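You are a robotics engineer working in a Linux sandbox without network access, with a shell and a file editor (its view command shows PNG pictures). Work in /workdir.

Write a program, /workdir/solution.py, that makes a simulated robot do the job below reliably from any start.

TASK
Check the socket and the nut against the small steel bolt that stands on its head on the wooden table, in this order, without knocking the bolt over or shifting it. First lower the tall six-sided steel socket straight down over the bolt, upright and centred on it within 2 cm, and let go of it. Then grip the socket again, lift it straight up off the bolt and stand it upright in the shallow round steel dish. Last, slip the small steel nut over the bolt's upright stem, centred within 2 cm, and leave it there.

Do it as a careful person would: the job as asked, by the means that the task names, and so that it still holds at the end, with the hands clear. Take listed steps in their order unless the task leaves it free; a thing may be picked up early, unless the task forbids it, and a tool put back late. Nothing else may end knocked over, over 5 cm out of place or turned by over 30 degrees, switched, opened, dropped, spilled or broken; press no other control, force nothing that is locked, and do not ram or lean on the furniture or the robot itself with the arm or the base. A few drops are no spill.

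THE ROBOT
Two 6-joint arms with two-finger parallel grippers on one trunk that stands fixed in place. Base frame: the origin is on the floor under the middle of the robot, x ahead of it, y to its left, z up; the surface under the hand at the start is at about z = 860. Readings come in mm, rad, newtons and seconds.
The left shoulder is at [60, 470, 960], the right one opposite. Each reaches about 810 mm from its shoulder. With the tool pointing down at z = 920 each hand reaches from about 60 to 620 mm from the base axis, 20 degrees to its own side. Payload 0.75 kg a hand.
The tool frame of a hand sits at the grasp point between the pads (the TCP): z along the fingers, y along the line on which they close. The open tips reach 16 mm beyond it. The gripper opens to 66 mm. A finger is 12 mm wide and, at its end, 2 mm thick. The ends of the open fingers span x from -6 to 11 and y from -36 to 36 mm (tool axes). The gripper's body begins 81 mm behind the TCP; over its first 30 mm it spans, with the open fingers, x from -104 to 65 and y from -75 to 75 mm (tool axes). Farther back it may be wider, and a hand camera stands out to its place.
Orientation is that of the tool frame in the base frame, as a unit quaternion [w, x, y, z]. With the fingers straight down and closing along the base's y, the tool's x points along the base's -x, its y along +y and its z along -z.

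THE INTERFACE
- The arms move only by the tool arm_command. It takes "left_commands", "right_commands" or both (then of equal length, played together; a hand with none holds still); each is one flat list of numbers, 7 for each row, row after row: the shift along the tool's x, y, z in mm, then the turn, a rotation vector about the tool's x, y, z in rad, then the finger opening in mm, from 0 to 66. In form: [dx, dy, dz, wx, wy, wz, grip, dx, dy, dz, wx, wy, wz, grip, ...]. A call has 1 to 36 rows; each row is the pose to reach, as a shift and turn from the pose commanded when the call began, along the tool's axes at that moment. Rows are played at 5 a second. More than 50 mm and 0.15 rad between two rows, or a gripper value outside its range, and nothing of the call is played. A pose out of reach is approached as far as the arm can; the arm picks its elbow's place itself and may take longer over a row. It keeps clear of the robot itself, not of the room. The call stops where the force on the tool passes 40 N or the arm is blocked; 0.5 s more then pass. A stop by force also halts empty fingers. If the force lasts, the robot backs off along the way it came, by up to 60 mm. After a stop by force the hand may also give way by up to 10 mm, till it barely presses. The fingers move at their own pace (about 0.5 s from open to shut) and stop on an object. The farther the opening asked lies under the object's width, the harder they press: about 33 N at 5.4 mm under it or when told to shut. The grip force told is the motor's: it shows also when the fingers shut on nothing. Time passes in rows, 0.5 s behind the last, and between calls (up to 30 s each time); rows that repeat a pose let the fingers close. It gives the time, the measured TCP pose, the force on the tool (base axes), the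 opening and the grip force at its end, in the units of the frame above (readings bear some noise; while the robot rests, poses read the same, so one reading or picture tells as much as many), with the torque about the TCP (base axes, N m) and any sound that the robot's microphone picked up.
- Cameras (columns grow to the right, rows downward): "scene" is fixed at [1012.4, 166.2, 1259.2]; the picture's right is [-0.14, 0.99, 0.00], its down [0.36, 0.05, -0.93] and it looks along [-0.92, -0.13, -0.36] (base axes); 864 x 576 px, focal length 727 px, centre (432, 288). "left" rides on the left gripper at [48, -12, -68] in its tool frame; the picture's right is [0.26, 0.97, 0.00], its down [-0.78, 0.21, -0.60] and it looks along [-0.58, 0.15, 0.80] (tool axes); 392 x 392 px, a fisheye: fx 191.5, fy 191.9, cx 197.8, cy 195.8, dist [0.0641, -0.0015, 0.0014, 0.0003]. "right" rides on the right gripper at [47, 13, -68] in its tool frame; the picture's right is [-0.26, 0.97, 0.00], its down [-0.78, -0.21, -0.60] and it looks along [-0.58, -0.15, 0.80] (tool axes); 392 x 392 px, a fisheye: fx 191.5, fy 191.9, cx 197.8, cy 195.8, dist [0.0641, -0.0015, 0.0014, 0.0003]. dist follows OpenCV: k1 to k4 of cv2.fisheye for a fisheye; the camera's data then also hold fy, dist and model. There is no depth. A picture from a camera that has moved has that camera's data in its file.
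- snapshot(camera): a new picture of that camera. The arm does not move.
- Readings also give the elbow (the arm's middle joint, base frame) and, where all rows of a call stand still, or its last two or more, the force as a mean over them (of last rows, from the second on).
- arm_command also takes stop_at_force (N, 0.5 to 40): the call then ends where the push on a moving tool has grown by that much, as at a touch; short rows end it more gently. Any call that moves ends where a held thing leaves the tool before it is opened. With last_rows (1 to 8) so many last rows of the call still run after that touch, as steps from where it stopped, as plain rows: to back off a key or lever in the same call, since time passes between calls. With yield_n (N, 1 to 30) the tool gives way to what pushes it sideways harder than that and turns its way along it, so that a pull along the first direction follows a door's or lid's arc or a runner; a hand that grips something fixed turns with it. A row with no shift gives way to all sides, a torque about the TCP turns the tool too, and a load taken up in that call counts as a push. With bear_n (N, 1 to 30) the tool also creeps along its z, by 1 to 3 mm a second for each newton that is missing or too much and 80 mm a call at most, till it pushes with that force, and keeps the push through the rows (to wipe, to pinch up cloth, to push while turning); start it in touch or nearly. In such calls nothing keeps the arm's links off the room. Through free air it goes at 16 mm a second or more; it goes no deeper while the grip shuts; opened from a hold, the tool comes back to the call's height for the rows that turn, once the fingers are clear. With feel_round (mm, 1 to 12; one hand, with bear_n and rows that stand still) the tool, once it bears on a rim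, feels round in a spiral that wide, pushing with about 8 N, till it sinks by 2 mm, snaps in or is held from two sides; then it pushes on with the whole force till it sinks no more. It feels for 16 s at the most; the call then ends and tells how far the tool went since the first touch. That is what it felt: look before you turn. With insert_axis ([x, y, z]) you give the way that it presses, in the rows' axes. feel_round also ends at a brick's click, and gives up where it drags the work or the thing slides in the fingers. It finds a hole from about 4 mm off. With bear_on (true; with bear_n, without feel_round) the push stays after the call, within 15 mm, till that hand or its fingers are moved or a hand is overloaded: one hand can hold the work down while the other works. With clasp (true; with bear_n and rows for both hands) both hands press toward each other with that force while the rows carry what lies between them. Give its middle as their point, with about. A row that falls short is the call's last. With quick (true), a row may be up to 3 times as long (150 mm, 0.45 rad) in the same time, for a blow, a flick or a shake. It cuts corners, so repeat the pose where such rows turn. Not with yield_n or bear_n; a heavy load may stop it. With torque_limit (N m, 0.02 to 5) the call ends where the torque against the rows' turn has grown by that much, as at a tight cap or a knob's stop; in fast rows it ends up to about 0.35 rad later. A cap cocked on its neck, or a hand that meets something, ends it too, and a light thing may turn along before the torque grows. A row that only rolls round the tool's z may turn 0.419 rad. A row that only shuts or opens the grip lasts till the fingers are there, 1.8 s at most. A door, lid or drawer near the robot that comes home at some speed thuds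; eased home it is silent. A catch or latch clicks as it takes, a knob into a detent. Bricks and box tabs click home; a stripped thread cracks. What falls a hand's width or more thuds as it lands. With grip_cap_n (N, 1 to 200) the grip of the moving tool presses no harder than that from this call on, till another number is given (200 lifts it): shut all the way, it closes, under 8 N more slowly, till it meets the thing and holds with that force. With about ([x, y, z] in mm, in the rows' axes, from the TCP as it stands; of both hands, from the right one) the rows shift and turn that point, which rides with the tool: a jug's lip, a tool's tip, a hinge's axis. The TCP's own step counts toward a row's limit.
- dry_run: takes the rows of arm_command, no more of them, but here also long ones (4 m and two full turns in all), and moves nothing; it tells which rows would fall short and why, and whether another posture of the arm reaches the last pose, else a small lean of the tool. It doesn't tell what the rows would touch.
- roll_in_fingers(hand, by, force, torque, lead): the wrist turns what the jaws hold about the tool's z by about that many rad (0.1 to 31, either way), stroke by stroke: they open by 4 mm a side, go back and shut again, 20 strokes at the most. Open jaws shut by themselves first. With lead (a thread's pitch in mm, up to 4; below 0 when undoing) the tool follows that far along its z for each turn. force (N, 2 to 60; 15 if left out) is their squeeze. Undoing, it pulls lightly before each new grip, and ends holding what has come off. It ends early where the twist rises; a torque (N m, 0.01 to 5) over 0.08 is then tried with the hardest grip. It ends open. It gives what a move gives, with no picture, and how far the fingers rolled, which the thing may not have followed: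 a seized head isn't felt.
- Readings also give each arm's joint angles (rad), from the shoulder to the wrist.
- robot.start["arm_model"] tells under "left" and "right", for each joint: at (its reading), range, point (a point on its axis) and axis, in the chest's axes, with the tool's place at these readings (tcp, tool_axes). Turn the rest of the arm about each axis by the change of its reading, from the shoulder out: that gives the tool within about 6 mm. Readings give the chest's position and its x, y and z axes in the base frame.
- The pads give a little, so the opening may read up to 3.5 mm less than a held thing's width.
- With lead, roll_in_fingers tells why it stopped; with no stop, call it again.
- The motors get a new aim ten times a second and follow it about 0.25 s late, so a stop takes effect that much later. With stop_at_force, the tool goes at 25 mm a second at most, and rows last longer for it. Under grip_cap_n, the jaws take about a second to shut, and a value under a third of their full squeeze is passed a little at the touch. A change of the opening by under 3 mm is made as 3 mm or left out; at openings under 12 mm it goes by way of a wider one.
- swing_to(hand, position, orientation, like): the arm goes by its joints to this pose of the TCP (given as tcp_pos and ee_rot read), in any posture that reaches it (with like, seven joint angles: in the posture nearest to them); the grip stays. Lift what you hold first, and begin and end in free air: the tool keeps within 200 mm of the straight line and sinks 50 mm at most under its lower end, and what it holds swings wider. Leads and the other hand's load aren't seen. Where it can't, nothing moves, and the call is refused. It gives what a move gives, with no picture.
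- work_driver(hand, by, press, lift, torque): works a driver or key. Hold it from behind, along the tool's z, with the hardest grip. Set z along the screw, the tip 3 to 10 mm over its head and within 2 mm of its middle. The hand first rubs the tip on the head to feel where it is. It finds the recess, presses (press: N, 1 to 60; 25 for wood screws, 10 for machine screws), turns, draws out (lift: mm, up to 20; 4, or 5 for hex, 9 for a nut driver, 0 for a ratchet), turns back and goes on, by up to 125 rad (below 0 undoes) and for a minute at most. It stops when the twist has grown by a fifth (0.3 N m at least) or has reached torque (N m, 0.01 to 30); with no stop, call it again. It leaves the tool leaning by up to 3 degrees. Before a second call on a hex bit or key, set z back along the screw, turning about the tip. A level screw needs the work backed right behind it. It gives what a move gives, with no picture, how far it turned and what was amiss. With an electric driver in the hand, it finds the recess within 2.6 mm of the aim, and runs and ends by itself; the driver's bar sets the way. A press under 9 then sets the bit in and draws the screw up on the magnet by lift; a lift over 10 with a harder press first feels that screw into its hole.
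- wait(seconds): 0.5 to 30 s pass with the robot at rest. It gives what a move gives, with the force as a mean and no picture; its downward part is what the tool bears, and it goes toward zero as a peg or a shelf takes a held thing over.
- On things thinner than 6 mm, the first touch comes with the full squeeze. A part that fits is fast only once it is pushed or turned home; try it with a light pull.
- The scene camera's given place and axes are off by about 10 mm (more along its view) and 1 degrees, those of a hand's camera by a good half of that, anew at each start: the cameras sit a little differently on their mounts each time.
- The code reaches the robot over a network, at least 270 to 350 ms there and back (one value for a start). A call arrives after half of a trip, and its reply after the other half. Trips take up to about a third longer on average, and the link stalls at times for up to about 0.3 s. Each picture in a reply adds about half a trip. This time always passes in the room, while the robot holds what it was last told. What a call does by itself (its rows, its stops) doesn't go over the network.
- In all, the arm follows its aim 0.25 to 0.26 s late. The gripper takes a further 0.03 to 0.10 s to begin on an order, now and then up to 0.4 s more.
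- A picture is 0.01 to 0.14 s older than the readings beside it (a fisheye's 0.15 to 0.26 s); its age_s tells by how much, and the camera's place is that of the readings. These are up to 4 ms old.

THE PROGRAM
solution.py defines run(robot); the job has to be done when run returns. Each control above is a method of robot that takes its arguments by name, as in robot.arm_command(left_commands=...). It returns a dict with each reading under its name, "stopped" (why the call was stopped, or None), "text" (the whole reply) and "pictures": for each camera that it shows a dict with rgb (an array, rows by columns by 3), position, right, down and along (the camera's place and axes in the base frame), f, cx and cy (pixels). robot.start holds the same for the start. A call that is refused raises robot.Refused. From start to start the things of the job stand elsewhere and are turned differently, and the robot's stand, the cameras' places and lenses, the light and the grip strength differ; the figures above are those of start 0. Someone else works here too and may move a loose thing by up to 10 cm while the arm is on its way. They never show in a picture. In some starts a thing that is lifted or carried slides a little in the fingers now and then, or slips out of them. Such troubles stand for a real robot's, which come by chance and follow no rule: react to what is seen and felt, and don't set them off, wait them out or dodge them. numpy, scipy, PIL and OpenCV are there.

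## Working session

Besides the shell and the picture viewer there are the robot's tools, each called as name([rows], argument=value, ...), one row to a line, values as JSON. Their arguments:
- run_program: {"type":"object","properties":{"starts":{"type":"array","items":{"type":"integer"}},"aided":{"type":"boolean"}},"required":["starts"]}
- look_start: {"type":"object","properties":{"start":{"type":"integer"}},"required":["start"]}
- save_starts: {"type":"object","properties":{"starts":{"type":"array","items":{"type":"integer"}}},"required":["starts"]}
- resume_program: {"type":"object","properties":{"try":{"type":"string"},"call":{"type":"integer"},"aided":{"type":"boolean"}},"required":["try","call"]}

Start 0 reads:
time_s: 0.0
left_tcp_pos: [305.6, 179.9, 1098.7]
left_ee_rot: [-0.004, 0.0, 1.0, 0.005]
left_force: [-0.7, 0.0, 0.1]
left_moment: [-0.04, -0.04, 0.03]
left_finger_gap: 66.0
left_grasp_force: 0.0
left_joint angles: [0.867, 0.089, 0.0, 1.332, 0.0, 1.733, 0.866]
left_elbow: [116.1, 403.8, 1253.0]
right_tcp_pos: [277.5, -86.2, 1095.9]
right_ee_rot: [-0.002, -0.001, 1.0, -0.005]
right_force: [-0.4, 0.1, 0.3]
right_moment: [-0.02, 0.03, -0.04]
right_finger_gap: 66.0
right_grasp_force: 0.1
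right_joint angles: [1.056, 0.323, 0.0, 1.012, 0.0, 1.819, 1.052]
right_elbow: [135.0, -338.0, 1226.1]
chest position: [-0.2, -0.2, 959.9]
chest axes: [[1.0, 0.0, 0.0], [0.0, 1.0, 0.0], [0.0, 0.0, 1.0]]
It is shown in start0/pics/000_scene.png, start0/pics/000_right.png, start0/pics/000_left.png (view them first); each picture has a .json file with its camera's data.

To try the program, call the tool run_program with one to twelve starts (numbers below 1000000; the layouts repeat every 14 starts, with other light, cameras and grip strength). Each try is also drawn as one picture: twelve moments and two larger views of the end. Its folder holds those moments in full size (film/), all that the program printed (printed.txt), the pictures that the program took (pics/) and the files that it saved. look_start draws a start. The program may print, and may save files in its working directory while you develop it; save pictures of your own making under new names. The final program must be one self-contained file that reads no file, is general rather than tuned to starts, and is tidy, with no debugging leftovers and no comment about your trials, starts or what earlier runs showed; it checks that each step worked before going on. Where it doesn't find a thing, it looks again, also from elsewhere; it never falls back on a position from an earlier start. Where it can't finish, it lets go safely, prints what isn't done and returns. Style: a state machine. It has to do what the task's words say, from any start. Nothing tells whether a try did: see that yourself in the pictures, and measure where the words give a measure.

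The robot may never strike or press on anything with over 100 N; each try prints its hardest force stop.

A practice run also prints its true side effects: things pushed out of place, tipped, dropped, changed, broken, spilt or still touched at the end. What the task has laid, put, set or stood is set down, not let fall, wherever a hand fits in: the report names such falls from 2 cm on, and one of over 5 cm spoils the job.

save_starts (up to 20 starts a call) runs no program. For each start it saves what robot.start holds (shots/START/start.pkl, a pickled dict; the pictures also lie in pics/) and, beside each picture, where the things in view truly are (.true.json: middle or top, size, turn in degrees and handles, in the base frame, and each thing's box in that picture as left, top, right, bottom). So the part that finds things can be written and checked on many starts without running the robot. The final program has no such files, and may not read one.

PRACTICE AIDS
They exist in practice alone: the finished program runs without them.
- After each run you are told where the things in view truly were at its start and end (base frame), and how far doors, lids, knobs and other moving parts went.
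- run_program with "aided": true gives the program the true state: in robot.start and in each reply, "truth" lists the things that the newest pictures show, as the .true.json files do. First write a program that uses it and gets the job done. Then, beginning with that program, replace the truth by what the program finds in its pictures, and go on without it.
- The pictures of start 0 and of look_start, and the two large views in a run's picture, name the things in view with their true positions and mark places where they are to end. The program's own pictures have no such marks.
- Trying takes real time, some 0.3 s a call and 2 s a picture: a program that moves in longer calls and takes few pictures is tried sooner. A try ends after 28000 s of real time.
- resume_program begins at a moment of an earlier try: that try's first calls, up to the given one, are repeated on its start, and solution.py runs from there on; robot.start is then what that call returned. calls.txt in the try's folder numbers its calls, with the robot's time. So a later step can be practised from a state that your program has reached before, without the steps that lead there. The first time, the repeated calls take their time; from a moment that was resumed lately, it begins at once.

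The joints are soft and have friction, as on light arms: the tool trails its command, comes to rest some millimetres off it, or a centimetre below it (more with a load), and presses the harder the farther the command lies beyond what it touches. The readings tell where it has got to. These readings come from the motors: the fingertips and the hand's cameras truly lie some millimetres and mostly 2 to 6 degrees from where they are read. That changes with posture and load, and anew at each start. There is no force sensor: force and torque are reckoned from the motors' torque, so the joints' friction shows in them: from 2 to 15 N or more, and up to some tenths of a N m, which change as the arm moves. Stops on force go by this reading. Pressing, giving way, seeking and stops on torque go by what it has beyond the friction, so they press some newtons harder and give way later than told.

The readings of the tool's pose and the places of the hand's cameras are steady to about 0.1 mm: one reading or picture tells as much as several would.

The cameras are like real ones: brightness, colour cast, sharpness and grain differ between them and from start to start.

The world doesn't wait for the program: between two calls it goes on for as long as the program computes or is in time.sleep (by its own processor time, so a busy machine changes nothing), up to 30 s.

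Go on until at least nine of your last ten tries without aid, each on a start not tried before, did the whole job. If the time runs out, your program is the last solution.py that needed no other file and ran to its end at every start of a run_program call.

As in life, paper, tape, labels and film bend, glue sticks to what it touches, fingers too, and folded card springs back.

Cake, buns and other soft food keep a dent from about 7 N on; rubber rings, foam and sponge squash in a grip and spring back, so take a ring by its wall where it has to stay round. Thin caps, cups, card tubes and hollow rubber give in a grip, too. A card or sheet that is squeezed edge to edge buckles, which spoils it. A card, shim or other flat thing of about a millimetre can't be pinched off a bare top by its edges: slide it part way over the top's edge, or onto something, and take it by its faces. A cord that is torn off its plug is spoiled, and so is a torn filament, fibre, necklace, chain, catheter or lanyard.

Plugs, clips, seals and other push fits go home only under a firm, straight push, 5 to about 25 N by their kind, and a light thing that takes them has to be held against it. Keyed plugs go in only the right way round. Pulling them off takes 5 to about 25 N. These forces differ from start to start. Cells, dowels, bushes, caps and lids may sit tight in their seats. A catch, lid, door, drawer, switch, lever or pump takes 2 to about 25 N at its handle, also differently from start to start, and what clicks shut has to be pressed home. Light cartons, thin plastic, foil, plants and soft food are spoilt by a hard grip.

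```bash
cd /workdir; ls -laR . | head -50; cat start0/pics/*.json; nproc; free -g; python3 -c "import numpy, scipy, cv2, PIL, sys; print(sys.version, numpy.__version__, scipy.__version__, cv2.__version__, PIL.__version__)"; pip list 2>/dev/null
```

```text
.:
total 16
drwxr-xr-x  4 agent agent 4096 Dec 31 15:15 .
drwxr-xr-x 22 root  root  4096 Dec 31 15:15 ..
drwxr-xr-x  2 agent agent 4096 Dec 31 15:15 pics
drwxr-xr-x  3 agent agent 4096 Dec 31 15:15 start0

./pics:
total 8
drwxr-xr-x 2 agent agent 4096 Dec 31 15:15 .
drwxr-xr-x 4 agent agent 4096 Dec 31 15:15 ..

./start0:
total 12
drwxr-xr-x 3 agent agent 4096 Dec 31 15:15 .
drwxr-xr-x 4 agent agent 4096 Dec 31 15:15 ..
drwxr-xr-x 2 agent agent 4096 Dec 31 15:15 pics

./start0/pics:
total 1196
drwxr-xr-x 2 agent agent   4096 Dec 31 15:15 .
drwxr-xr-x 3 agent agent   4096 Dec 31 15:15 ..
-rw-r--r-- 1 agent agent    269 Jan  1  1970 000_left.json
-rw-r--r-- 1 agent agent 211219 Jan  1  1970 000_left.png
-rw-r--r-- 1 agent agent    273 Jan  1  1970 000_right.json
-rw-r--r-- 1 agent agent 233069 Jan  1  1970 000_right.png
-rw-r--r-- 1 agent agent    196 Jan  1  1970 000_scene.json
-rw-r--r-- 1 agent agent 755757 Jan  1  1970 000_scene.png
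{"position": [258.6, 167.9, 1167.2], "right": [-0.2555, 0.9667, 0.0103], "down": [0.7806, 0.2, 0.5921], "along": [0.5704, 0.1593, -0.8058], "f": 191.5, "cx": 197.8, "cy": 195.8, "fy": 191.9, "dist": [0.0641, -0.0015, 0.0014, 0.0003], "model": "fisheye", "age_s": 0.234}{"position": [230.0, -74.0, 1163.9], "right": [0.2542, 0.9671, -0.013], "down": [0.7793, -0.1968, 0.5949], "along": [0.5727, -0.1614, -0.8037], "f": 191.5, "cx": 197.8, "cy": 195.8, "fy": 191.9, "dist": [0.0641, -0.0015, 0.0014, 0.0003], "model": "fisheye", "age_s": 0.245}{"position": [1012.4, 166.2, 1259.2], "right": [-0.1426, 0.9898, 0.0], "down": [0.3577, 0.0515, -0.9324], "along": [-0.9229, -0.133, -0.3614], "f": 726.6, "cx": 432.0, "cy": 288.0, "age_s": 0.077}2
               total        used        free      shared  buff/cache   available
Mem:               3           0           3           0           0           3
Swap:              0           0           0
3.13.15 (main, Aug  5 2026, 12:25:43) [GCC 15.3.0] 2.3.5 1.16.1 4.12.0 12.3.0
```

View /workdir/start0/pics/000_scene.png

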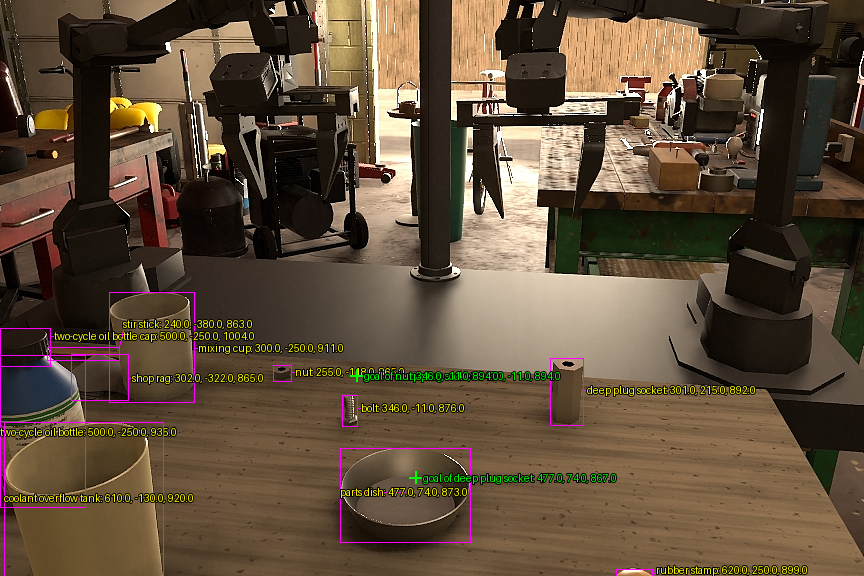

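View /workdir/start0/pics/000_right.png

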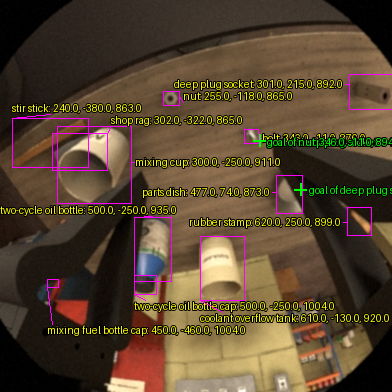

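View /workdir/start0/pics/000_left.png

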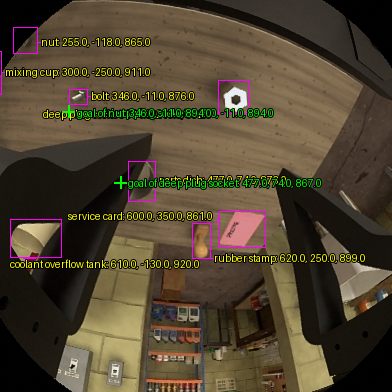

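save_starts(starts=[0,1,2,3,4,5,6,7,8,9,10,11,12,13,14,15,16,17,18,19])

```text
shots/0: start.pkl, pics/000_scene.true.json, pics/000_right.true.json, pics/000_left.true.json
shots/1: start.pkl, pics/000_scene.true.json, pics/000_right.true.json, pics/000_left.true.json
shots/2: start.pkl, pics/000_scene.true.json, pics/000_right.true.json, pics/000_left.true.json
shots/3: start.pkl, pics/000_scene.true.json, pics/000_right.true.json, pics/000_left.true.json
shots/4: start.pkl, pics/000_scene.true.json, pics/000_right.true.json, pics/000_left.true.json
shots/5: start.pkl, pics/000_scene.true.json, pics/000_right.true.json, pics/000_left.true.json
shots/6: start.pkl, pics/000_scene.true.json, pics/000_right.true.json, pics/000_left.true.json
shots/7: start.pkl, pics/000_scene.true.json, pics/000_right.true.json, pics/000_left.true.json
shots/8: start.pkl, pics/000_scene.true.json, pics/000_right.true.json, pics/000_left.true.json
shots/9: start.pkl, pics/000_scene.true.json, pics/000_right.true.json, pics/000_left.true.json
shots/10: start.pkl, pics/000_scene.true.json, pics/000_right.true.json, pics/000_left.true.json
shots/11: start.pkl, pics/000_scene.true.json, pics/000_right.true.json, pics/000_left.true.json
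shots/12: start.pkl, pics/000_scene.true.json, pics/000_right.true.json, pics/000_left.true.json
shots/13: start.pkl, pics/000_scene.true.json, pics/000_right.true.json, pics/000_left.true.json
shots/14: start.pkl, pics/000_scene.true.json, pics/000_right.true.json, pics/000_left.true.json
shots/15: start.pkl, pics/000_scene.true.json, pics/000_right.true.json, pics/000_left.true.json
shots/16: start.pkl, pics/000_scene.true.json, pics/000_right.true.json, pics/000_left.true.json
shots/17: start.pkl, pics/000_scene.true.json, pics/000_right.true.json, pics/000_left.true.json
shots/18: start.pkl, pics/000_scene.true.json, pics/000_right.true.json, pics/000_left.true.json
shots/19: start.pkl, pics/000_scene.true.json, pics/000_right.true.json, pics/000_left.true.json
```

```bash
cd /workdir; ls -R shots/0; cat shots/0/pics/000_scene.true.json; python3 -c "
import pickle
s=pickle.load(open('shots/0/start.pkl','rb'))
for k,v in s.items():
    if k=='pictures':
        for c,p in v.items(): print(c,{a:(b if a!='rgb' else b.shape) for a,b in p.items()})
    else: print(k,':',v)
"
```

```text
shots/0:
pics
start.pkl

shots/0/pics:
000_left.json
000_left.png
000_left.true.json
000_right.json
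000_right.png
000_right.true.json
000_scene.json
000_scene.png
000_scene.true.json
{"time_s": 0.0, "things": [{"name": "deep plug socket", "centre": [301.0, 215.0, 892.0], "size": [32.0, 27.0, 64.0], "yaw": -7.0, "tilt": 0, "foot_top_z": [860.0, 924.0], "box": [550, 358, 583, 425]}, {"name": "bolt", "centre": [346.0, -11.0, 876.0], "size": [18.0, 16.0, 32.0], "yaw": -15.0, "tilt": 0, "foot_top_z": [860.0, 891.0], "box": [342, 395, 357, 426]}, {"name": "parts dish", "centre": [477.0, 74.0, 873.0], "size": [112.0, 109.0, 26.0], "yaw": -150.0, "tilt": 0, "foot_top_z": [860.0, 886.0], "box": [340, 448, 470, 542]}, {"name": "nut", "centre": [255.0, -118.0, 865.0], "size": [22.0, 19.0, 10.0], "yaw": -74.0, "tilt": 0, "foot_top_z": [860.0, 870.0], "box": [273, 365, 291, 381]}, {"name": "mixing cup", "centre": [300.0, -250.0, 911.0], "size": [84.0, 82.0, 100.0], "yaw": -90.0, "tilt": 1, "foot_top_z": [860.0, 962.0], "box": [109, 292, 194, 402]}, {"name": "two-cycle oil bottle cap", "centre": [500.0, -250.0, 1004.0], "size": [41.0, 41.0, 16.0], "yaw": -90.0, "tilt": 0, "foot_top_z": [996.0, 1012.0], "box": [0, 328, 50, 366]}, {"name": "two-cycle oil bottle", "centre": [500.0, -250.0, 935.0], "size": [72.0, 72.0, 150.0], "yaw": -90.0, "tilt": 0, "foot_top_z": [860.0, 1010.0], "box": [0, 355, 85, 507]}, {"name": "shop rag", "centre": [302.0, -322.0, 865.0], "corners": [[340.0, -367.0, 863.0], [333.0, -273.0, 865.0], [262.0, -273.0, 861.0], [260.0, -363.0, 861.0]], "top_z": 878.0, "own_corners": [[343.0, -308.0, 861.0], [337.0, -305.0, 862.0], [327.0, -303.0, 861.0], [333.0, -273.0, 865.0]], "lies_open": 0.33, "box": [71, 354, 128, 400]}, {"name": "stir stick", "centre": [240.0, -380.0, 863.0], "size": [220.0, 16.0, 6.0], "yaw": -90.0, "tilt": 0, "foot_top_z": [860.0, 866.0], "box":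 [47, 347, 119, 360]}, {"name": "rubber stamp", "centre": [620.0, 250.0, 899.0], "size": [62.0, 32.0, 78.0], "yaw": -180.0, "tilt": 0, "foot_top_z": [860.0, 938.0], "handles": [[620.0, 250.0, 921.0]], "box": [616, 569, 652, 576]}, {"name": "coolant overflow tank", "centre": [610.0, -130.0, 920.0], "size": [90.0, 88.0, 120.0], "yaw": -90.0, "tilt": 0, "foot_top_z": [860.0, 980.0], "box": [4, 422, 163, 576]}, {"name": "service card", "centre": [600.0, 350.0, 861.0], "size": [127.0, 76.0, 2.0], "yaw": -180.0, "tilt": 0, "foot_top_z": [860.0, 862.0]}, {"name": "mixing fuel bottle cap", "centre": [450.0, -460.0, 1004.0], "size": [41.0, 41.0, 16.0], "yaw": -90.0, "tilt": 0, "foot_top_z": [996.0, 1012.0]}]}stopped : None
text : time_s: 0.0
left_tcp_pos: [305.6, 179.9, 1098.7]
left_ee_rot: [-0.004, 0.0, 1.0, 0.005]
left_force: [-0.7, 0.0, 0.1]
left_moment: [-0.04, -0.04, 0.03]
left_finger_gap: 66.0
left_grasp_force: 0.0
left_joint angles: [0.867, 0.089, 0.0, 1.332, 0.0, 1.733, 0.866]
left_elbow: [116.1, 403.8, 1253.0]
right_tcp_pos: [277.5, -86.2, 1095.9]
right_ee_rot: [-0.002, -0.001, 1.0, -0.005]
right_force: [-0.4, 0.1, 0.3]
right_moment: [-0.02, 0.03, -0.04]
right_finger_gap: 66.0
right_grasp_force: 0.1
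right_joint angles: [1.056, 0.323, 0.0, 1.012, 0.0, 1.819, 1.052]
right_elbow: [135.0, -338.0, 1226.1]
chest position: [-0.2, -0.2, 959.9]
chest axes: [[1.0, 0.0, 0.0], [0.0, 1.0, 0.0], [0.0, 0.0, 1.0]]
time_s : 0.0
left_tcp_pos : [305.6, 179.9, 1098.7]
left_ee_rot : [-0.004, 0.0, 1.0, 0.005]
left_force : [-0.7, 0.0, 0.1]
left_moment : [-0.04, -0.04, 0.03]
left_finger_gap : 66.0
left_grasp_force : 0.0
left_joint angles : [0.867, 0.089, 0.0, 1.332, 0.0, 1.733, 0.866]
left_elbow : [116.1, 403.8, 1253.0]
right_tcp_pos : [277.5, -86.2, 1095.9]
right_ee_rot : [-0.002, -0.001, 1.0, -0.005]
right_force : [-0.4, 0.1, 0.3]
right_moment : [-0.02, 0.03, -0.04]
right_finger_gap : 66.0
right_grasp_force : 0.1
right_joint angles : [1.056, 0.323, 0.0, 1.012, 0.0, 1.819, 1.052]
right_elbow : [135.0, -338.0, 1226.1]
chest position : [-0.2, -0.2, 959.9]
chest axes : [[1.0, 0.0, 0.0], [0.0, 1.0, 0.0], [0.0, 0.0, 1.0]]
scene {'position': array([1012.4,  166.2, 1259.2]), 'right': array([-0.1426,  0.9898,  0.    ]), 'down': array([ 0.3577,  0.0515, -0.9324]), 'along': array([-0.9229, -0.133 , -0.3614]), 'f': 726.6, 'cx': 432.0, 'cy': 288.0, 'age_s': 0.077, 'rgb': (576, 864, 3)}
right {'position': array([ 230. ,  -74. , 1163.9]), 'right': array([ 0.2542,  0.9671, -0.013 ]), 'down': array([ 0.7793, -0.1968,  0.5949]), 'along': array([ 0.5727, -0.1614, -0.8037]), 'f': 191.5, 'cx': 197.8, 'cy': 195.8, 'fy': 191.9, 'dist': array([ 0.0641, -0.0015,  0.0014,  0.0003]), 'model': 'fisheye', 'age_s': 0.245, 'rgb': (392, 392, 3)}
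left {'position': array([ 258.6,  167.9, 1167.2]), 'right': array([-0.2555,  0.9667,  0.0103]), 'down': array([0.7806, 0.2   , 0.5921]), 'along': array([ 0.5704,  0.1593, -0.8058]), 'f': 191.5, 'cx': 197.8, 'cy': 195.8, 'fy': 191.9, 'dist': array([ 0.0641, -0.0015,  0.0014,  0.0003]), 'model': 'fisheye', 'age_s': 0.234, 'rgb': (392, 392, 3)}
arm_model : {'left': {'at': [0.86778, 0.08936, 0.0, 1.33151, 0.0007, 1.73381, 0.86638], 'range': [[-3.05433, 3.05433], [-1.81514, 1.22173], [0.0, 0.0], [0.03491, 3.10669], [-3.05433, 3.05433], [-1.8326, 2.19911], [-3.05433, 3.05433]], 'point': [[60.0, 470.0, -48.0], [60.0, 470.0, 0.0], [60.0, 470.0, 0.0], [115.7, 404.3, 293.5], [243.5, 253.5, 323.4], [307.4, 178.0, 338.3], [306.5, 179.0, 233.6]], 'axis': [[0.0, 0.0, -1.0], [0.7629, 0.6465, 0.0], [0.0, 0.0, 0.0], [0.7629, 0.6465, 0.0], [-0.6393, 0.7543, -0.1494], [0.763, 0.6464, -0.0006], [0.0089, -0.0096, 0.9999]], 'slides': [False, False, False, False, False, False, False], 'tcp': [305.7, 179.9, 138.6], 'tool_axes': [[-1.0, 0.0007, 0.0082], [0.0008, 1.0, 0.0096], [-0.0081, 0.0096, -0.9999]]}, 'right': {'at': [1.0554, 0.32341, 0.0, 1.01159, -0.00017, 1.81916, 1.05331], 'range': [[-3.05433, 3.05433], [-1.81514, 1.22173], [0.0, 0.0], [0.03491, 3.10669], [-3.05433, 3.05433], [-1.8326, 2.19911], [-3.05433, 3.05433]], 'point': [[60.0, -470.0, -48.1], [60.0, -470.0, 0.0], [60.0, -470.0, 0.0], [134.8, -337.9, 265.5], [230.7, -168.7, 312.2], [278.6, -84.1, 335.6], [277.9, -85.2, 230.8]], 'axis': [[0.0, 0.0, 1.0], [-0.8701, 0.4928, 0.0], [0.0, 0.0, 0.0], [-0.8701, 0.4928, 0.0], [0.4792, 0.8461, 0.2336], [-0.8701, 0.4929, -0.0002], [-0.006, -0.0111, -0.9999]], 'slides': [False, False, False, False, False, False, False], 'tcp': [277.4, -86.3, 135.9], 'tool_axes': [[-1.0, -0.0013, 0.0053], [-0.0014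, 0.9999, -0.011], [-0.0052, -0.011, -0.9999]]}}
```

```bash
cd /workdir; cat > summ.py <<'E'
import json,pickle,sys,glob
import numpy as np
for s in map(int,sys.argv[1:]):
    st=pickle.load(open(f'shots/{s}/start.pkl','rb'))
    th={}
    for c in ['scene','left','right']:
        for t in json.load(open(f'shots/{s}/pics/000_{c}.true.json'))['things']:
            th.setdefault(t['name'],t)
    print('== start',s,'L',st['left_tcp_pos'],'R',st['right_tcp_pos'],'cam',st['pictures']['scene']['position'],st['pictures']['scene']['along'],st['pictures']['scene']['f'], st['chest position'])
    for n,t in th.items():
        main = n in('deep plug socket','bolt','parts dish','nut')
        if main: print('   *',n,t['centre'],t.get('size'),t.get('yaw'),t.get('box'))
    print('     ',[(n,t['centre']) for n,t in th.items() if n not in('deep plug socket','bolt','parts dish','nut')])
E
python3 summ.py $(seq 0 19)
python3 -c "
from PIL import Image
for k in range(0,20,4):
    W=Image.new('RGB',(1728,1152))
    for i in range(4):
        W.paste(Image.open(f'shots/{k+i}/pics/000_scene.png'),((i%2)*864,(i//2)*576))
    W.save(f'pics/m_{k}.png')
"
```

```text
== start 0 L [305.6, 179.9, 1098.7] R [277.5, -86.2, 1095.9] cam [1012.4  166.2 1259.2] [-0.9229 -0.133  -0.3614] 726.6 [-0.2, -0.2, 959.9]
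   * deep plug socket [301.0, 215.0, 892.0] [32.0, 27.0, 64.0] -7.0 [550, 358, 583, 425]
   * bolt [346.0, -11.0, 876.0] [18.0, 16.0, 32.0] -15.0 [342, 395, 357, 426]
   * parts dish [477.0, 74.0, 873.0] [112.0, 109.0, 26.0] -150.0 [340, 448, 470, 542]
   * nut [255.0, -118.0, 865.0] [22.0, 19.0, 10.0] -74.0 [273, 365, 291, 381]
      [('mixing cup', [300.0, -250.0, 911.0]), ('two-cycle oil bottle cap', [500.0, -250.0, 1004.0]), ('two-cycle oil bottle', [500.0, -250.0, 935.0]), ('shop rag', [302.0, -322.0, 865.0]), ('stir stick', [240.0, -380.0, 863.0]), ('rubber stamp', [620.0, 250.0, 899.0]), ('coolant overflow tank', [610.0, -130.0, 920.0]), ('service card', [600.0, 350.0, 861.0]), ('mixing fuel bottle cap', [450.0, -460.0, 1004.0])]
== start 1 L [271.2, 228.4, 1168.4] R [281.8, -67.4, 1074.4] cam [ 678.9  638.  1321.8] [-0.4754 -0.7667 -0.4315] 791.3 [-0.0, -0.2, 959.9]
   * deep plug socket [290.0, 157.0, 892.0] [32.0, 27.0, 64.0] -98.0 [483, 379, 517, 456]
   * bolt [343.0, 87.0, 876.0] [18.0, 16.0, 32.0] -98.0 [403, 395, 420, 429]
   * parts dish [474.0, 79.0, 873.0] [112.0, 109.0, 26.0] 16.0 [217, 405, 344, 495]
   * nut [300.0, -4.0, 865.0] [22.0, 19.0, 10.0] -152.0 [394, 359, 412, 377]
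      [('mixing cup', [300.0, -200.0, 911.0]), ('two-cycle oil bottle cap', [500.0, -200.0, 1004.0]), ('shop rag', [302.0, -272.0, 865.0]), ('two-cycle oil bottle', [500.0, -200.0, 935.0]), ('stir stick', [240.0, -330.0, 863.0]), ('coolant overflow tank', [610.0, -80.0, 920.0]), ('coolant bottle cap', [560.0, -310.0, 1004.0]), ('mixing fuel bottle cap', [450.0, -410.0, 1004.0]), ('coolant bottle', [560.0, -310.0, 935.0]), ('mixing fuel bottle', [450.0, -410.0, 935.0])]
== start 2 L [272.2, 100.9, 1074.7] R [355.7, -220.8, 1075.8] cam [ 661.6  506.8 1345.1] [-0.5071 -0.7064 -0.4937] 791.3 [-0.0, 0.1, 960.0]
   * deep plug socket [240.0, 59.0, 892.0] [32.0, 27.0, 64.0] -17.0 [508, 356, 545, 430]
   * bolt [358.0, 15.0, 876.0] [18.0, 16.0, 32.0] -158.0 [387, 414, 405, 449]
   * parts dish [454.0, -20.0, 873.0] [112.0, 109.0, 26.0] 99.0 [217, 404, 346, 501]
   * nut [341.0, -211.0, 865.0] [22.0, 19.0, 10.0] -177.0 [288, 320, 309, 337]
      [('two-cycle oil bottle cap', [500.0, -300.0, 1004.0]), ('mixing cup', [300.0, -300.0, 911.0]), ('two-cycle oil bottle', [500.0, -300.0, 935.0]), ('shop rag', [302.0, -372.0, 865.0]), ('coolant bottle cap', [560.0, -410.0, 1004.0]), ('coolant overflow tank', [610.0, -180.0, 920.0]), ('mixing fuel bottle cap', [450.0, -510.0, 1004.0]), ('coolant bottle', [560.0, -410.0, 935.0]), ('stir stick', [240.0, -430.0, 863.0]), ('mixing fuel bottle', [450.0, -510.0, 935.0]), ('rubber stamp', [620.0, 200.0, 899.0]), ('service card', [600.0, 300.0, 861.0])]
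== start 3 L [261.5, 125.0, 1075.4] R [264.9, -118.0, 1074.9] cam [ 489.6  745.2 1349.3] [-0.1701 -0.8902 -0.4226] 791.3 [0.2, 0.1, 960.1]
   * deep plug socket [292.0, 88.0, 892.0] [32.0, 27.0, 64.0] -92.0 [487, 375, 519, 443]
   * bolt [409.0, -2.0, 876.0] [18.0, 16.0, 32.0] -141.0 [371, 373, 387, 403]
   * parts dish [603.0, 54.0, 873.0] [112.0, 109.0, 26.0] 128.0 [135, 397, 251, 476]
   * nut [292.0, -113.0, 865.0] [22.0, 19.0, 10.0] 87.0 [451, 333, 468, 347]
      [('mixing cup', [350.0, -250.0, 911.0]), ('shop rag', [352.0, -322.0, 865.0]), ('two-cycle oil bottle cap', [550.0, -250.0, 1004.0]), ('stir stick', [290.0, -380.0, 863.0]), ('two-cycle oil bottle', [550.0, -250.0, 935.0]), ('mixing fuel bottle cap', [500.0, -460.0, 1004.0]), ('coolant overflow tank', [660.0, -130.0, 920.0]), ('coolant bottle cap', [610.0, -360.0, 1004.0]), ('mixing fuel bottle', [500.0, -460.0, 935.0]), ('coolant bottle', [610.0, -360.0, 935.0])]
== start 4 L [260.6, 127.6, 1075.1] R [268.7, -109.5, 1075.4] cam [1146.7  729.6 1376.6] [-0.7231 -0.5948 -0.3513] 791.3 [-0.1, 0.1, 960.0]
   * deep plug socket [356.0, 108.0, 892.0] [32.0, 27.0, 64.0] 36.0 [434, 338, 457, 387]
   * bolt [419.0, -63.0, 876.0] [18.0, 16.0, 32.0] -125.0 [323, 343, 335, 366]
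   * parts dish [561.0, 67.0, 873.0] [112.0, 109.0, 26.0] 17.0 [271, 392, 362, 451]
   * nut [358.0, -134.0, 865.0] [22.0, 19.0, 10.0] -174.0 [320, 330, 333, 341]
      [('mixing cup', [350.0, -250.0, 911.0]), ('shop rag', [352.0, -322.0, 865.0]), ('two-cycle oil bottle cap', [550.0, -250.0, 1004.0]), ('stir stick', [290.0, -380.0, 863.0]), ('two-cycle oil bottle', [550.0, -250.0, 935.0]), ('mixing fuel bottle cap', [500.0, -460.0, 1004.0]), ('coolant overflow tank', [660.0, -130.0, 920.0]), ('coolant bottle cap', [610.0, -360.0, 1004.0]), ('mixing fuel bottle', [500.0, -460.0, 935.0])]
== start 5 L [304.7, 181.4, 1075.7] R [281.5, -70.0, 1073.7] cam [-232.9  517.7 1234.4] [ 0.7358 -0.6263 -0.2575] 791.3 [-0.0, 0.1, 960.0]
   * deep plug socket [339.0, 191.0, 892.0] [32.0, 27.0, 64.0] -65.0 [262, 403, 297, 482]
   * bolt [437.0, 11.0, 876.0] [18.0, 16.0, 32.0] 162.0 [366, 363, 381, 393]
   * parts dish [541.0, 128.0, 873.0] [112.0, 109.0, 26.0] -115.0 [187, 352, 287, 406]
   * nut [402.0, -104.0, 865.0] [22.0, 19.0, 10.0] 96.0 [458, 363, 476, 377]
      [('mixing cup', [350.0, -200.0, 911.0]), ('shop rag', [352.0, -272.0, 865.0]), ('two-cycle oil bottle cap', [550.0, -200.0, 1004.0]), ('two-cycle oil bottle', [550.0, -200.0, 935.0]), ('stir stick', [290.0, -330.0, 863.0]), ('coolant overflow tank', [660.0, -80.0, 920.0]), ('mixing fuel bottle cap', [500.0, -410.0, 1004.0]), ('coolant bottle cap', [610.0, -310.0, 1004.0]), ('rubber stamp', [670.0, 300.0, 899.0]), ('mixing fuel bottle', [500.0, -410.0, 935.0]), ('coolant bottle', [610.0, -310.0, 935.0])]
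== start 6 L [349.5, 229.5, 1075.8] R [275.9, -88.8, 1074.3] cam [1065.2 -327.7 1308.1] [-0.7698  0.5315 -0.3535] 791.3 [0.0, 0.0, 960.0]
   * deep plug socket [450.0, 173.0, 892.0] [32.0, 27.0, 64.0] 65.0 [476, 345, 503, 407]
   * bolt [555.0, 6.0, 876.0] [18.0, 16.0, 32.0] -165.0 [409, 464, 428, 500]
   * parts dish [644.0, 153.0, 873.0] [112.0, 109.0, 26.0] -17.0 [541, 434, 662, 517]
   * nut [432.0, -64.0, 865.0] [22.0, 19.0, 10.0] -149.0 [283, 447, 306, 465]
      [('mixing cup', [350.0, -250.0, 911.0]), ('shop rag', [352.0, -322.0, 865.0]), ('two-cycle oil bottle cap', [550.0, -250.0, 1004.0]), ('two-cycle oil bottle', [550.0, -250.0, 935.0]), ('stir stick', [290.0, -380.0, 863.0]), ('rubber stamp', [670.0, 250.0, 899.0]), ('service card', [650.0, 350.0, 861.0]), ('coolant overflow tank', [660.0, -130.0, 920.0]), ('mixing fuel bottle cap', [500.0, -460.0, 1004.0])]
== start 7 L [312.9, 166.7, 1074.9] R [261.9, -124.2, 1075.6] cam [1070.  -213.4 1267.3] [-0.8746  0.3499 -0.3356] 791.3 [-0.0, 0.1, 959.9]
   * deep plug socket [292.0, 103.0, 892.0] [32.0, 27.0, 64.0] -79.0 [418, 336, 445, 396]
   * bolt [425.0, -17.0, 876.0] [18.0, 16.0, 32.0] -44.0 [359, 437, 376, 472]
   * parts dish [574.0, 65.0, 873.0] [112.0, 109.0, 26.0] 115.0 [446, 474, 580, 571]
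   * nut [321.0, -88.0, 865.0] [22.0, 19.0, 10.0] -28.0 [264, 419, 285, 436]
      [('mixing cup', [300.0, -250.0, 911.0]), ('two-cycle oil bottle cap', [500.0, -250.0, 1004.0]), ('shop rag', [302.0, -322.0, 865.0]), ('two-cycle oil bottle', [500.0, -250.0, 935.0]), ('stir stick', [240.0, -380.0, 863.0]), ('rubber stamp', [620.0, 250.0, 899.0]), ('coolant overflow tank', [610.0, -130.0, 920.0]), ('coolant bottle cap', [560.0, -360.0, 1004.0]), ('mixing fuel bottle cap', [450.0, -460.0, 1004.0]), ('service card', [600.0, 350.0, 861.0]), ('coolant bottle', [560.0, -360.0, 935.0]), ('mixing fuel bottle', [450.0, -460.0, 935.0])]
== start 8 L [271.2, 102.4, 1111.0] R [261.1, -126.1, 1075.1] cam [ 840.3  522.5 1195.5] [-0.6791 -0.6719 -0.2955] 791.3 [0.0, -0.1, 960.1]
   * deep plug socket [307.0, 48.0, 892.0] [32.0, 27.0, 64.0] -54.0 [459, 324, 489, 397]
   * bolt [480.0, -60.0, 876.0] [18.0, 16.0, 32.0] 28.0 [255, 380, 272, 417]
   * parts dish [437.0, 123.0, 873.0] [112.0, 109.0, 26.0] 153.0 [366, 408, 506, 499]
   * nut [311.0, -93.0, 865.0] [22.0, 19.0, 10.0] -156.0 [367, 342, 385, 357]
      [('mixing cup', [300.0, -300.0, 911.0]), ('two-cycle oil bottle cap', [500.0, -300.0, 1004.0]), ('shop rag', [302.0, -372.0, 865.0]), ('two-cycle oil bottle', [500.0, -300.0, 935.0]), ('stir stick', [240.0, -430.0, 863.0]), ('coolant overflow tank', [610.0, -180.0, 920.0]), ('rubber stamp', [620.0, 200.0, 899.0]), ('coolant bottle cap', [560.0, -410.0, 1004.0]), ('mixing fuel bottle cap', [450.0, -510.0, 1004.0]), ('coolant bottle', [560.0, -410.0, 935.0])]
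== start 9 L [339.3, 375.1, 1131.9] R [396.1, -470.6, 1036.9] cam [1202.3   14.8 1193.2] [-0.9708 -0.0645 -0.2311] 699.2 [0.0, 0.0, 960.0]
   * deep plug socket [310.0, 218.0, 892.0] [32.0, 27.0, 64.0] 176.0 [628, 334, 655, 387]
   * bolt [384.0, 198.0, 876.0] [18.0, 16.0, 32.0] 126.0 [629, 379, 644, 407]
   * parts dish [549.0, 84.0, 873.0] [112.0, 109.0, 26.0] 135.0 [498, 420, 613, 490]
   * nut [310.0, 68.0, 865.0] [22.0, 19.0, 10.0] 25.0 [518, 371, 533, 384]
      [('mixing fuel bottle cap', [500.0, -410.0, 1004.0]), ('mixing fuel bottle', [500.0, -410.0, 935.0]), ('stir stick', [290.0, -330.0, 863.0]), ('shop rag', [352.0, -272.0, 865.0]), ('coolant bottle cap', [610.0, -310.0, 1004.0]), ('coolant bottle', [610.0, -310.0, 935.0]), ('mixing cup', [350.0, -200.0, 911.0]), ('two-cycle oil bottle cap', [550.0, -200.0, 1004.0]), ('two-cycle oil bottle', [550.0, -200.0, 935.0]), ('service card', [650.0, 400.0, 861.0]), ('rubber stamp', [670.0, 300.0, 899.0])]
== start 10 L [289.1, 205.4, 1124.2] R [288.5, -30.2, 1073.7] cam [-382.7  496.3 1182.5] [ 0.7983 -0.5748 -0.18  ] 791.3 [0.1, 0.1, 959.9]
   * deep plug socket [245.0, 217.0, 892.0] [32.0, 27.0, 64.0] -74.0 [242, 428, 281, 512]
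   * bolt [315.0, -3.0, 876.0] [18.0, 16.0, 32.0] 175.0 [414, 397, 428, 428]
   * parts dish [496.0, 173.0, 873.0] [112.0, 109.0, 26.0] -29.0 [155, 378, 255, 428]
   * nut [263.0, -50.0, 865.0] [22.0, 19.0, 10.0] 98.0 [474, 418, 494, 433]
      [('mixing cup', [300.0, -250.0, 911.0]), ('two-cycle oil bottle cap', [500.0, -250.0, 1004.0]), ('two-cycle oil bottle', [500.0, -250.0, 935.0]), ('shop rag', [302.0, -322.0, 865.0]), ('coolant overflow tank', [610.0, -130.0, 920.0]), ('rubber stamp', [620.0, 250.0, 899.0]), ('stir stick', [240.0, -380.0, 863.0]), ('service card', [600.0, 350.0, 861.0]), ('coolant bottle cap', [560.0, -360.0, 1004.0])]
== start 11 L [293.5, 198.7, 1134.8] R [278.8, -79.7, 1074.5] cam [ 582.   843.2 1181.7] [-0.2649 -0.9413 -0.2093] 791.3 [-0.0, -0.0, 960.0]
   * deep plug socket [310.0, 168.0, 892.0] [32.0, 27.0, 64.0] 62.0 [506, 397, 539, 469]
   * bolt [376.0, 53.0, 876.0] [18.0, 16.0, 32.0] -126.0 [422, 399, 437, 429]
   * parts dish [576.0, 159.0, 873.0] [112.0, 109.0, 26.0] -162.0 [184, 439, 309, 511]
   * nut [226.0, -54.0, 865.0] [22.0, 19.0, 10.0] 125.0 [512, 377, 529, 389]
      [('mixing cup', [300.0, -200.0, 911.0]), ('two-cycle oil bottle cap', [500.0, -200.0, 1004.0]), ('shop rag', [302.0, -272.0, 865.0]), ('two-cycle oil bottle', [500.0, -200.0, 935.0]), ('stir stick', [240.0, -330.0, 863.0]), ('coolant overflow tank', [610.0, -80.0, 920.0]), ('coolant bottle cap', [560.0, -310.0, 1004.0]), ('mixing fuel bottle cap', [450.0, -410.0, 1004.0]), ('coolant bottle', [560.0, -310.0, 935.0]), ('mixing fuel bottle', [450.0, -410.0, 935.0]), ('rubber stamp', [620.0, 300.0, 899.0])]
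== start 12 L [317.5, 157.3, 1075.0] R [311.5, -168.0, 1075.4] cam [ 882.2  446.5 1320. ] [-0.7556 -0.4728 -0.4534] 724.8 [-0.1, 0.0, 960.0]
   * deep plug socket [344.0, 106.0, 892.0] [32.0, 27.0, 64.0] 34.0 [407, 337, 438, 403]
   * bolt [389.0, -114.0, 876.0] [18.0, 16.0, 32.0] 40.0 [232, 332, 248, 360]
   * parts dish [390.0, 252.0, 873.0] [112.0, 109.0, 26.0] -99.0 [471, 410, 597, 505]
   * nut [256.0, -174.0, 865.0] [22.0, 19.0, 10.0] 28.0 [270, 287, 287, 301]
      [('mixing cup', [300.0, -250.0, 911.0]), ('two-cycle oil bottle cap', [500.0, -250.0, 1004.0]), ('two-cycle oil bottle', [500.0, -250.0, 935.0]), ('shop rag', [302.0, -322.0, 865.0]), ('stir stick', [240.0, -380.0, 863.0]), ('coolant bottle cap', [560.0, -360.0, 1004.0]), ('coolant overflow tank', [610.0, -130.0, 920.0]), ('coolant bottle', [560.0, -360.0, 935.0]), ('mixing fuel bottle', [450.0, -460.0, 935.0]), ('rubber stamp', [620.0, 250.0, 899.0]), ('service card', [600.0, 350.0, 861.0])]
== start 13 L [270.8, 104.6, 1100.2] R [274.7, -92.5, 1075.2] cam [1021.2  -30.5 1255.3] [-0.9349  0.1618 -0.3158] 791.3 [-0.2, -0.1, 959.9]
   * deep plug socket [278.0, -3.0, 892.0] [32.0, 27.0, 64.0] -126.0 [295, 365, 328, 433]
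   * bolt [408.0, -41.0, 876.0] [18.0, 16.0, 32.0] -66.0 [266, 465, 287, 503]
   * parts dish [440.0, 180.0, 873.0] [112.0, 109.0, 26.0] 52.0 [465, 438, 592, 523]
   * nut [365.0, -116.0, 865.0] [22.0, 19.0, 10.0] 109.0 [180, 466, 205, 486]
      [('mixing cup', [300.0, -300.0, 911.0]), ('two-cycle oil bottle cap', [500.0, -300.0, 1004.0]), ('two-cycle oil bottle', [500.0, -300.0, 935.0]), ('shop rag', [302.0, -372.0, 865.0]), ('coolant overflow tank', [610.0, -180.0, 920.0]), ('stir stick', [240.0, -430.0, 863.0]), ('rubber stamp', [620.0, 200.0, 899.0]), ('coolant bottle cap', [560.0, -410.0, 1004.0])]
== start 14 L [297.6, 193.1, 1122.5] R [278.1, -83.7, 1074.3] cam [-142.5 -593.2 1165.9] [ 0.4588  0.8586 -0.2288] 791.3 [-0.1, -0.0, 960.2]
   * deep plug socket [301.0, 215.0, 892.0] [32.0, 27.0, 64.0] -7.0 [435, 295, 461, 352]
   * bolt [346.0, -11.0, 876.0] [18.0, 16.0, 32.0] -15.0 [586, 371, 605, 405]
   * parts dish [477.0, 74.0, 873.0] [112.0, 109.0, 26.0] -150.0 [590, 324, 689, 371]
   * nut [255.0, -118.0, 865.0] [22.0, 19.0, 10.0] -74.0 [578, 448, 605, 470]
      [('mixing cup', [300.0, -250.0, 911.0]), ('two-cycle oil bottle cap', [500.0, -250.0, 1004.0]), ('two-cycle oil bottle', [500.0, -250.0, 935.0]), ('shop rag', [302.0, -322.0, 865.0]), ('stir stick', [240.0, -380.0, 863.0]), ('coolant overflow tank', [610.0, -130.0, 920.0]), ('rubber stamp', [620.0, 250.0, 899.0]), ('service card', [600.0, 350.0, 861.0]), ('mixing fuel bottle', [450.0, -460.0, 935.0])]
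== start 15 L [338.3, 246.7, 1108.2] R [282.8, -63.5, 1074.3] cam [ 606.1 -530.5 1290.3] [-0.4494  0.8234 -0.3465] 791.3 [-0.0, -0.1, 959.9]
   * deep plug socket [290.0, 157.0, 892.0] [32.0, 27.0, 64.0] -98.0 [469, 364, 497, 430]
   * bolt [343.0, 87.0, 876.0] [18.0, 16.0, 32.0] -98.0 [493, 436, 509, 470]
   * parts dish [474.0, 79.0, 873.0] [112.0, 109.0, 26.0] 15.0 [568, 452, 695, 539]
   * nut [300.0, -4.0, 865.0] [22.0, 19.0, 10.0] -152.0 [408, 485, 429, 507]
      [('mixing cup', [300.0, -200.0, 911.0]), ('two-cycle oil bottle cap', [500.0, -200.0, 1004.0]), ('shop rag', [302.0, -272.0, 865.0]), ('two-cycle oil bottle', [500.0, -200.0, 935.0]), ('stir stick', [240.0, -330.0, 863.0]), ('coolant overflow tank', [610.0, -80.0, 920.0]), ('rubber stamp', [620.0, 300.0, 899.0]), ('coolant bottle', [560.0, -310.0, 935.0]), ('service card', [600.0, 400.0, 861.0]), ('mixing fuel bottle', [450.0, -410.0, 935.0])]
== start 16 L [272.3, 101.0, 1074.6] R [349.8, -230.0, 1075.7] cam [-270.5 -559.7 1276.8] [ 0.6329  0.7095 -0.3099] 791.3 [0.0, -0.0, 959.9]
   * deep plug socket [240.0, 59.0, 892.0] [32.0, 27.0, 64.0] -17.0 [383, 360, 411, 423]
   * bolt [358.0, 15.0, 876.0] [18.0, 16.0, 32.0] -158.0 [491, 374, 505, 402]
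   * parts dish [454.0, -20.0, 873.0] [112.0, 109.0, 26.0] 99.0 [528, 350, 621, 402]
   * nut [341.0, -211.0, 865.0] [22.0, 19.0, 10.0] -176.0 [644, 466, 665, 486]
      [('two-cycle oil bottle cap', [500.0, -300.0, 1004.0]), ('mixing cup', [300.0, -300.0, 911.0]), ('two-cycle oil bottle', [500.0, -300.0, 935.0]), ('shop rag', [302.0, -372.0, 865.0]), ('coolant bottle cap', [560.0, -410.0, 1004.0]), ('stir stick', [240.0, -430.0, 863.0]), ('coolant overflow tank', [610.0, -180.0, 920.0]), ('coolant bottle', [560.0, -410.0, 935.0]), ('mixing fuel bottle', [450.0, -510.0, 935.0]), ('rubber stamp', [620.0, 200.0, 899.0]), ('service card', [600.0, 300.0, 861.0])]
== start 17 L [272.7, 100.1, 1100.0] R [275.3, -91.9, 1109.3] cam [ 846.   646.3 1154.7] [-0.5942 -0.7739 -0.2191] 791.3 [-0.1, -0.0, 959.9]
   * deep plug socket [292.0, 88.0, 892.0] [32.0, 27.0, 64.0] -92.0 [510, 324, 539, 391]
   * bolt [409.0, -2.0, 876.0] [18.0, 16.0, 32.0] -141.0 [376, 358, 392, 389]
   * parts dish [603.0, 54.0, 873.0] [112.0, 109.0, 26.0] 128.0 [163, 403, 299, 479]
   * nut [292.0, -113.0, 865.0] [22.0, 19.0, 10.0] 87.0 [403, 333, 419, 345]
      [('mixing cup', [350.0, -250.0, 911.0]), ('two-cycle oil bottle cap', [550.0, -250.0, 1004.0]), ('shop rag', [352.0, -322.0, 865.0]), ('two-cycle oil bottle', [550.0, -250.0, 935.0]), ('stir stick', [290.0, -380.0, 863.0]), ('coolant overflow tank', [660.0, -130.0, 920.0]), ('coolant bottle cap', [610.0, -360.0, 1004.0]), ('mixing fuel bottle cap', [500.0, -460.0, 1004.0])]
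== start 18 L [262.4, 123.8, 1075.2] R [311.4, -169.1, 1099.3] cam [1024.4  349.6 1236.9] [-0.8526 -0.3995 -0.3368] 711.5 [0.1, 0.1, 960.0]
   * deep plug socket [356.0, 108.0, 892.0] [32.0, 27.0, 64.0] 36.0 [492, 331, 521, 396]
   * bolt [419.0, -63.0, 876.0] [18.0, 16.0, 32.0] -125.0 [335, 358, 350, 388]
   * parts dish [561.0, 67.0, 873.0] [112.0, 109.0, 26.0] 17.0 [318, 425, 447, 516]
   * nut [358.0, -134.0, 865.0] [22.0, 19.0, 10.0] -174.0 [311, 342, 328, 356]
      [('mixing cup', [350.0, -250.0, 911.0]), ('two-cycle oil bottle cap', [550.0, -250.0, 1004.0]), ('shop rag', [352.0, -322.0, 865.0]), ('two-cycle oil bottle', [550.0, -250.0, 935.0]), ('stir stick', [290.0, -380.0, 863.0]), ('mixing fuel bottle cap', [500.0, -460.0, 1004.0]), ('coolant bottle cap', [610.0, -360.0, 1004.0]), ('mixing fuel bottle', [500.0, -460.0, 935.0]), ('coolant bottle', [610.0, -360.0, 935.0]), ('coolant overflow tank', [660.0, -130.0, 920.0])]
== start 19 L [265.7, 116.3, 1075.2] R [276.6, -86.4, 1073.8] cam [1015.8  314.9 1346.8] [-0.8105 -0.3221 -0.4893] 698.6 [0.0, -0.0, 960.1]
   * deep plug socket [339.0, 191.0, 892.0] [32.0, 27.0, 64.0] -65.0 [521, 325, 550, 384]
   * bolt [437.0, 11.0, 876.0] [18.0, 16.0, 32.0] 162.0 [355, 365, 370, 393]
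   * parts dish [541.0, 128.0, 873.0] [112.0, 109.0, 26.0] -115.0 [365, 418, 479, 508]
   * nut [402.0, -104.0, 865.0] [22.0, 19.0, 10.0] 96.0 [283, 342, 302, 358]
      [('mixing cup', [350.0, -200.0, 911.0]), ('shop rag', [352.0, -272.0, 865.0]), ('two-cycle oil bottle cap', [550.0, -200.0, 1004.0]), ('stir stick', [290.0, -330.0, 863.0]), ('two-cycle oil bottle', [550.0, -200.0, 935.0]), ('mixing fuel bottle cap', [500.0, -410.0, 1004.0]), ('coolant bottle cap', [610.0, -310.0, 1004.0]), ('coolant overflow tank', [660.0, -80.0, 920.0]), ('mixing fuel bottle', [500.0, -410.0, 935.0]), ('coolant bottle', [610.0, -310.0, 935.0])]
```

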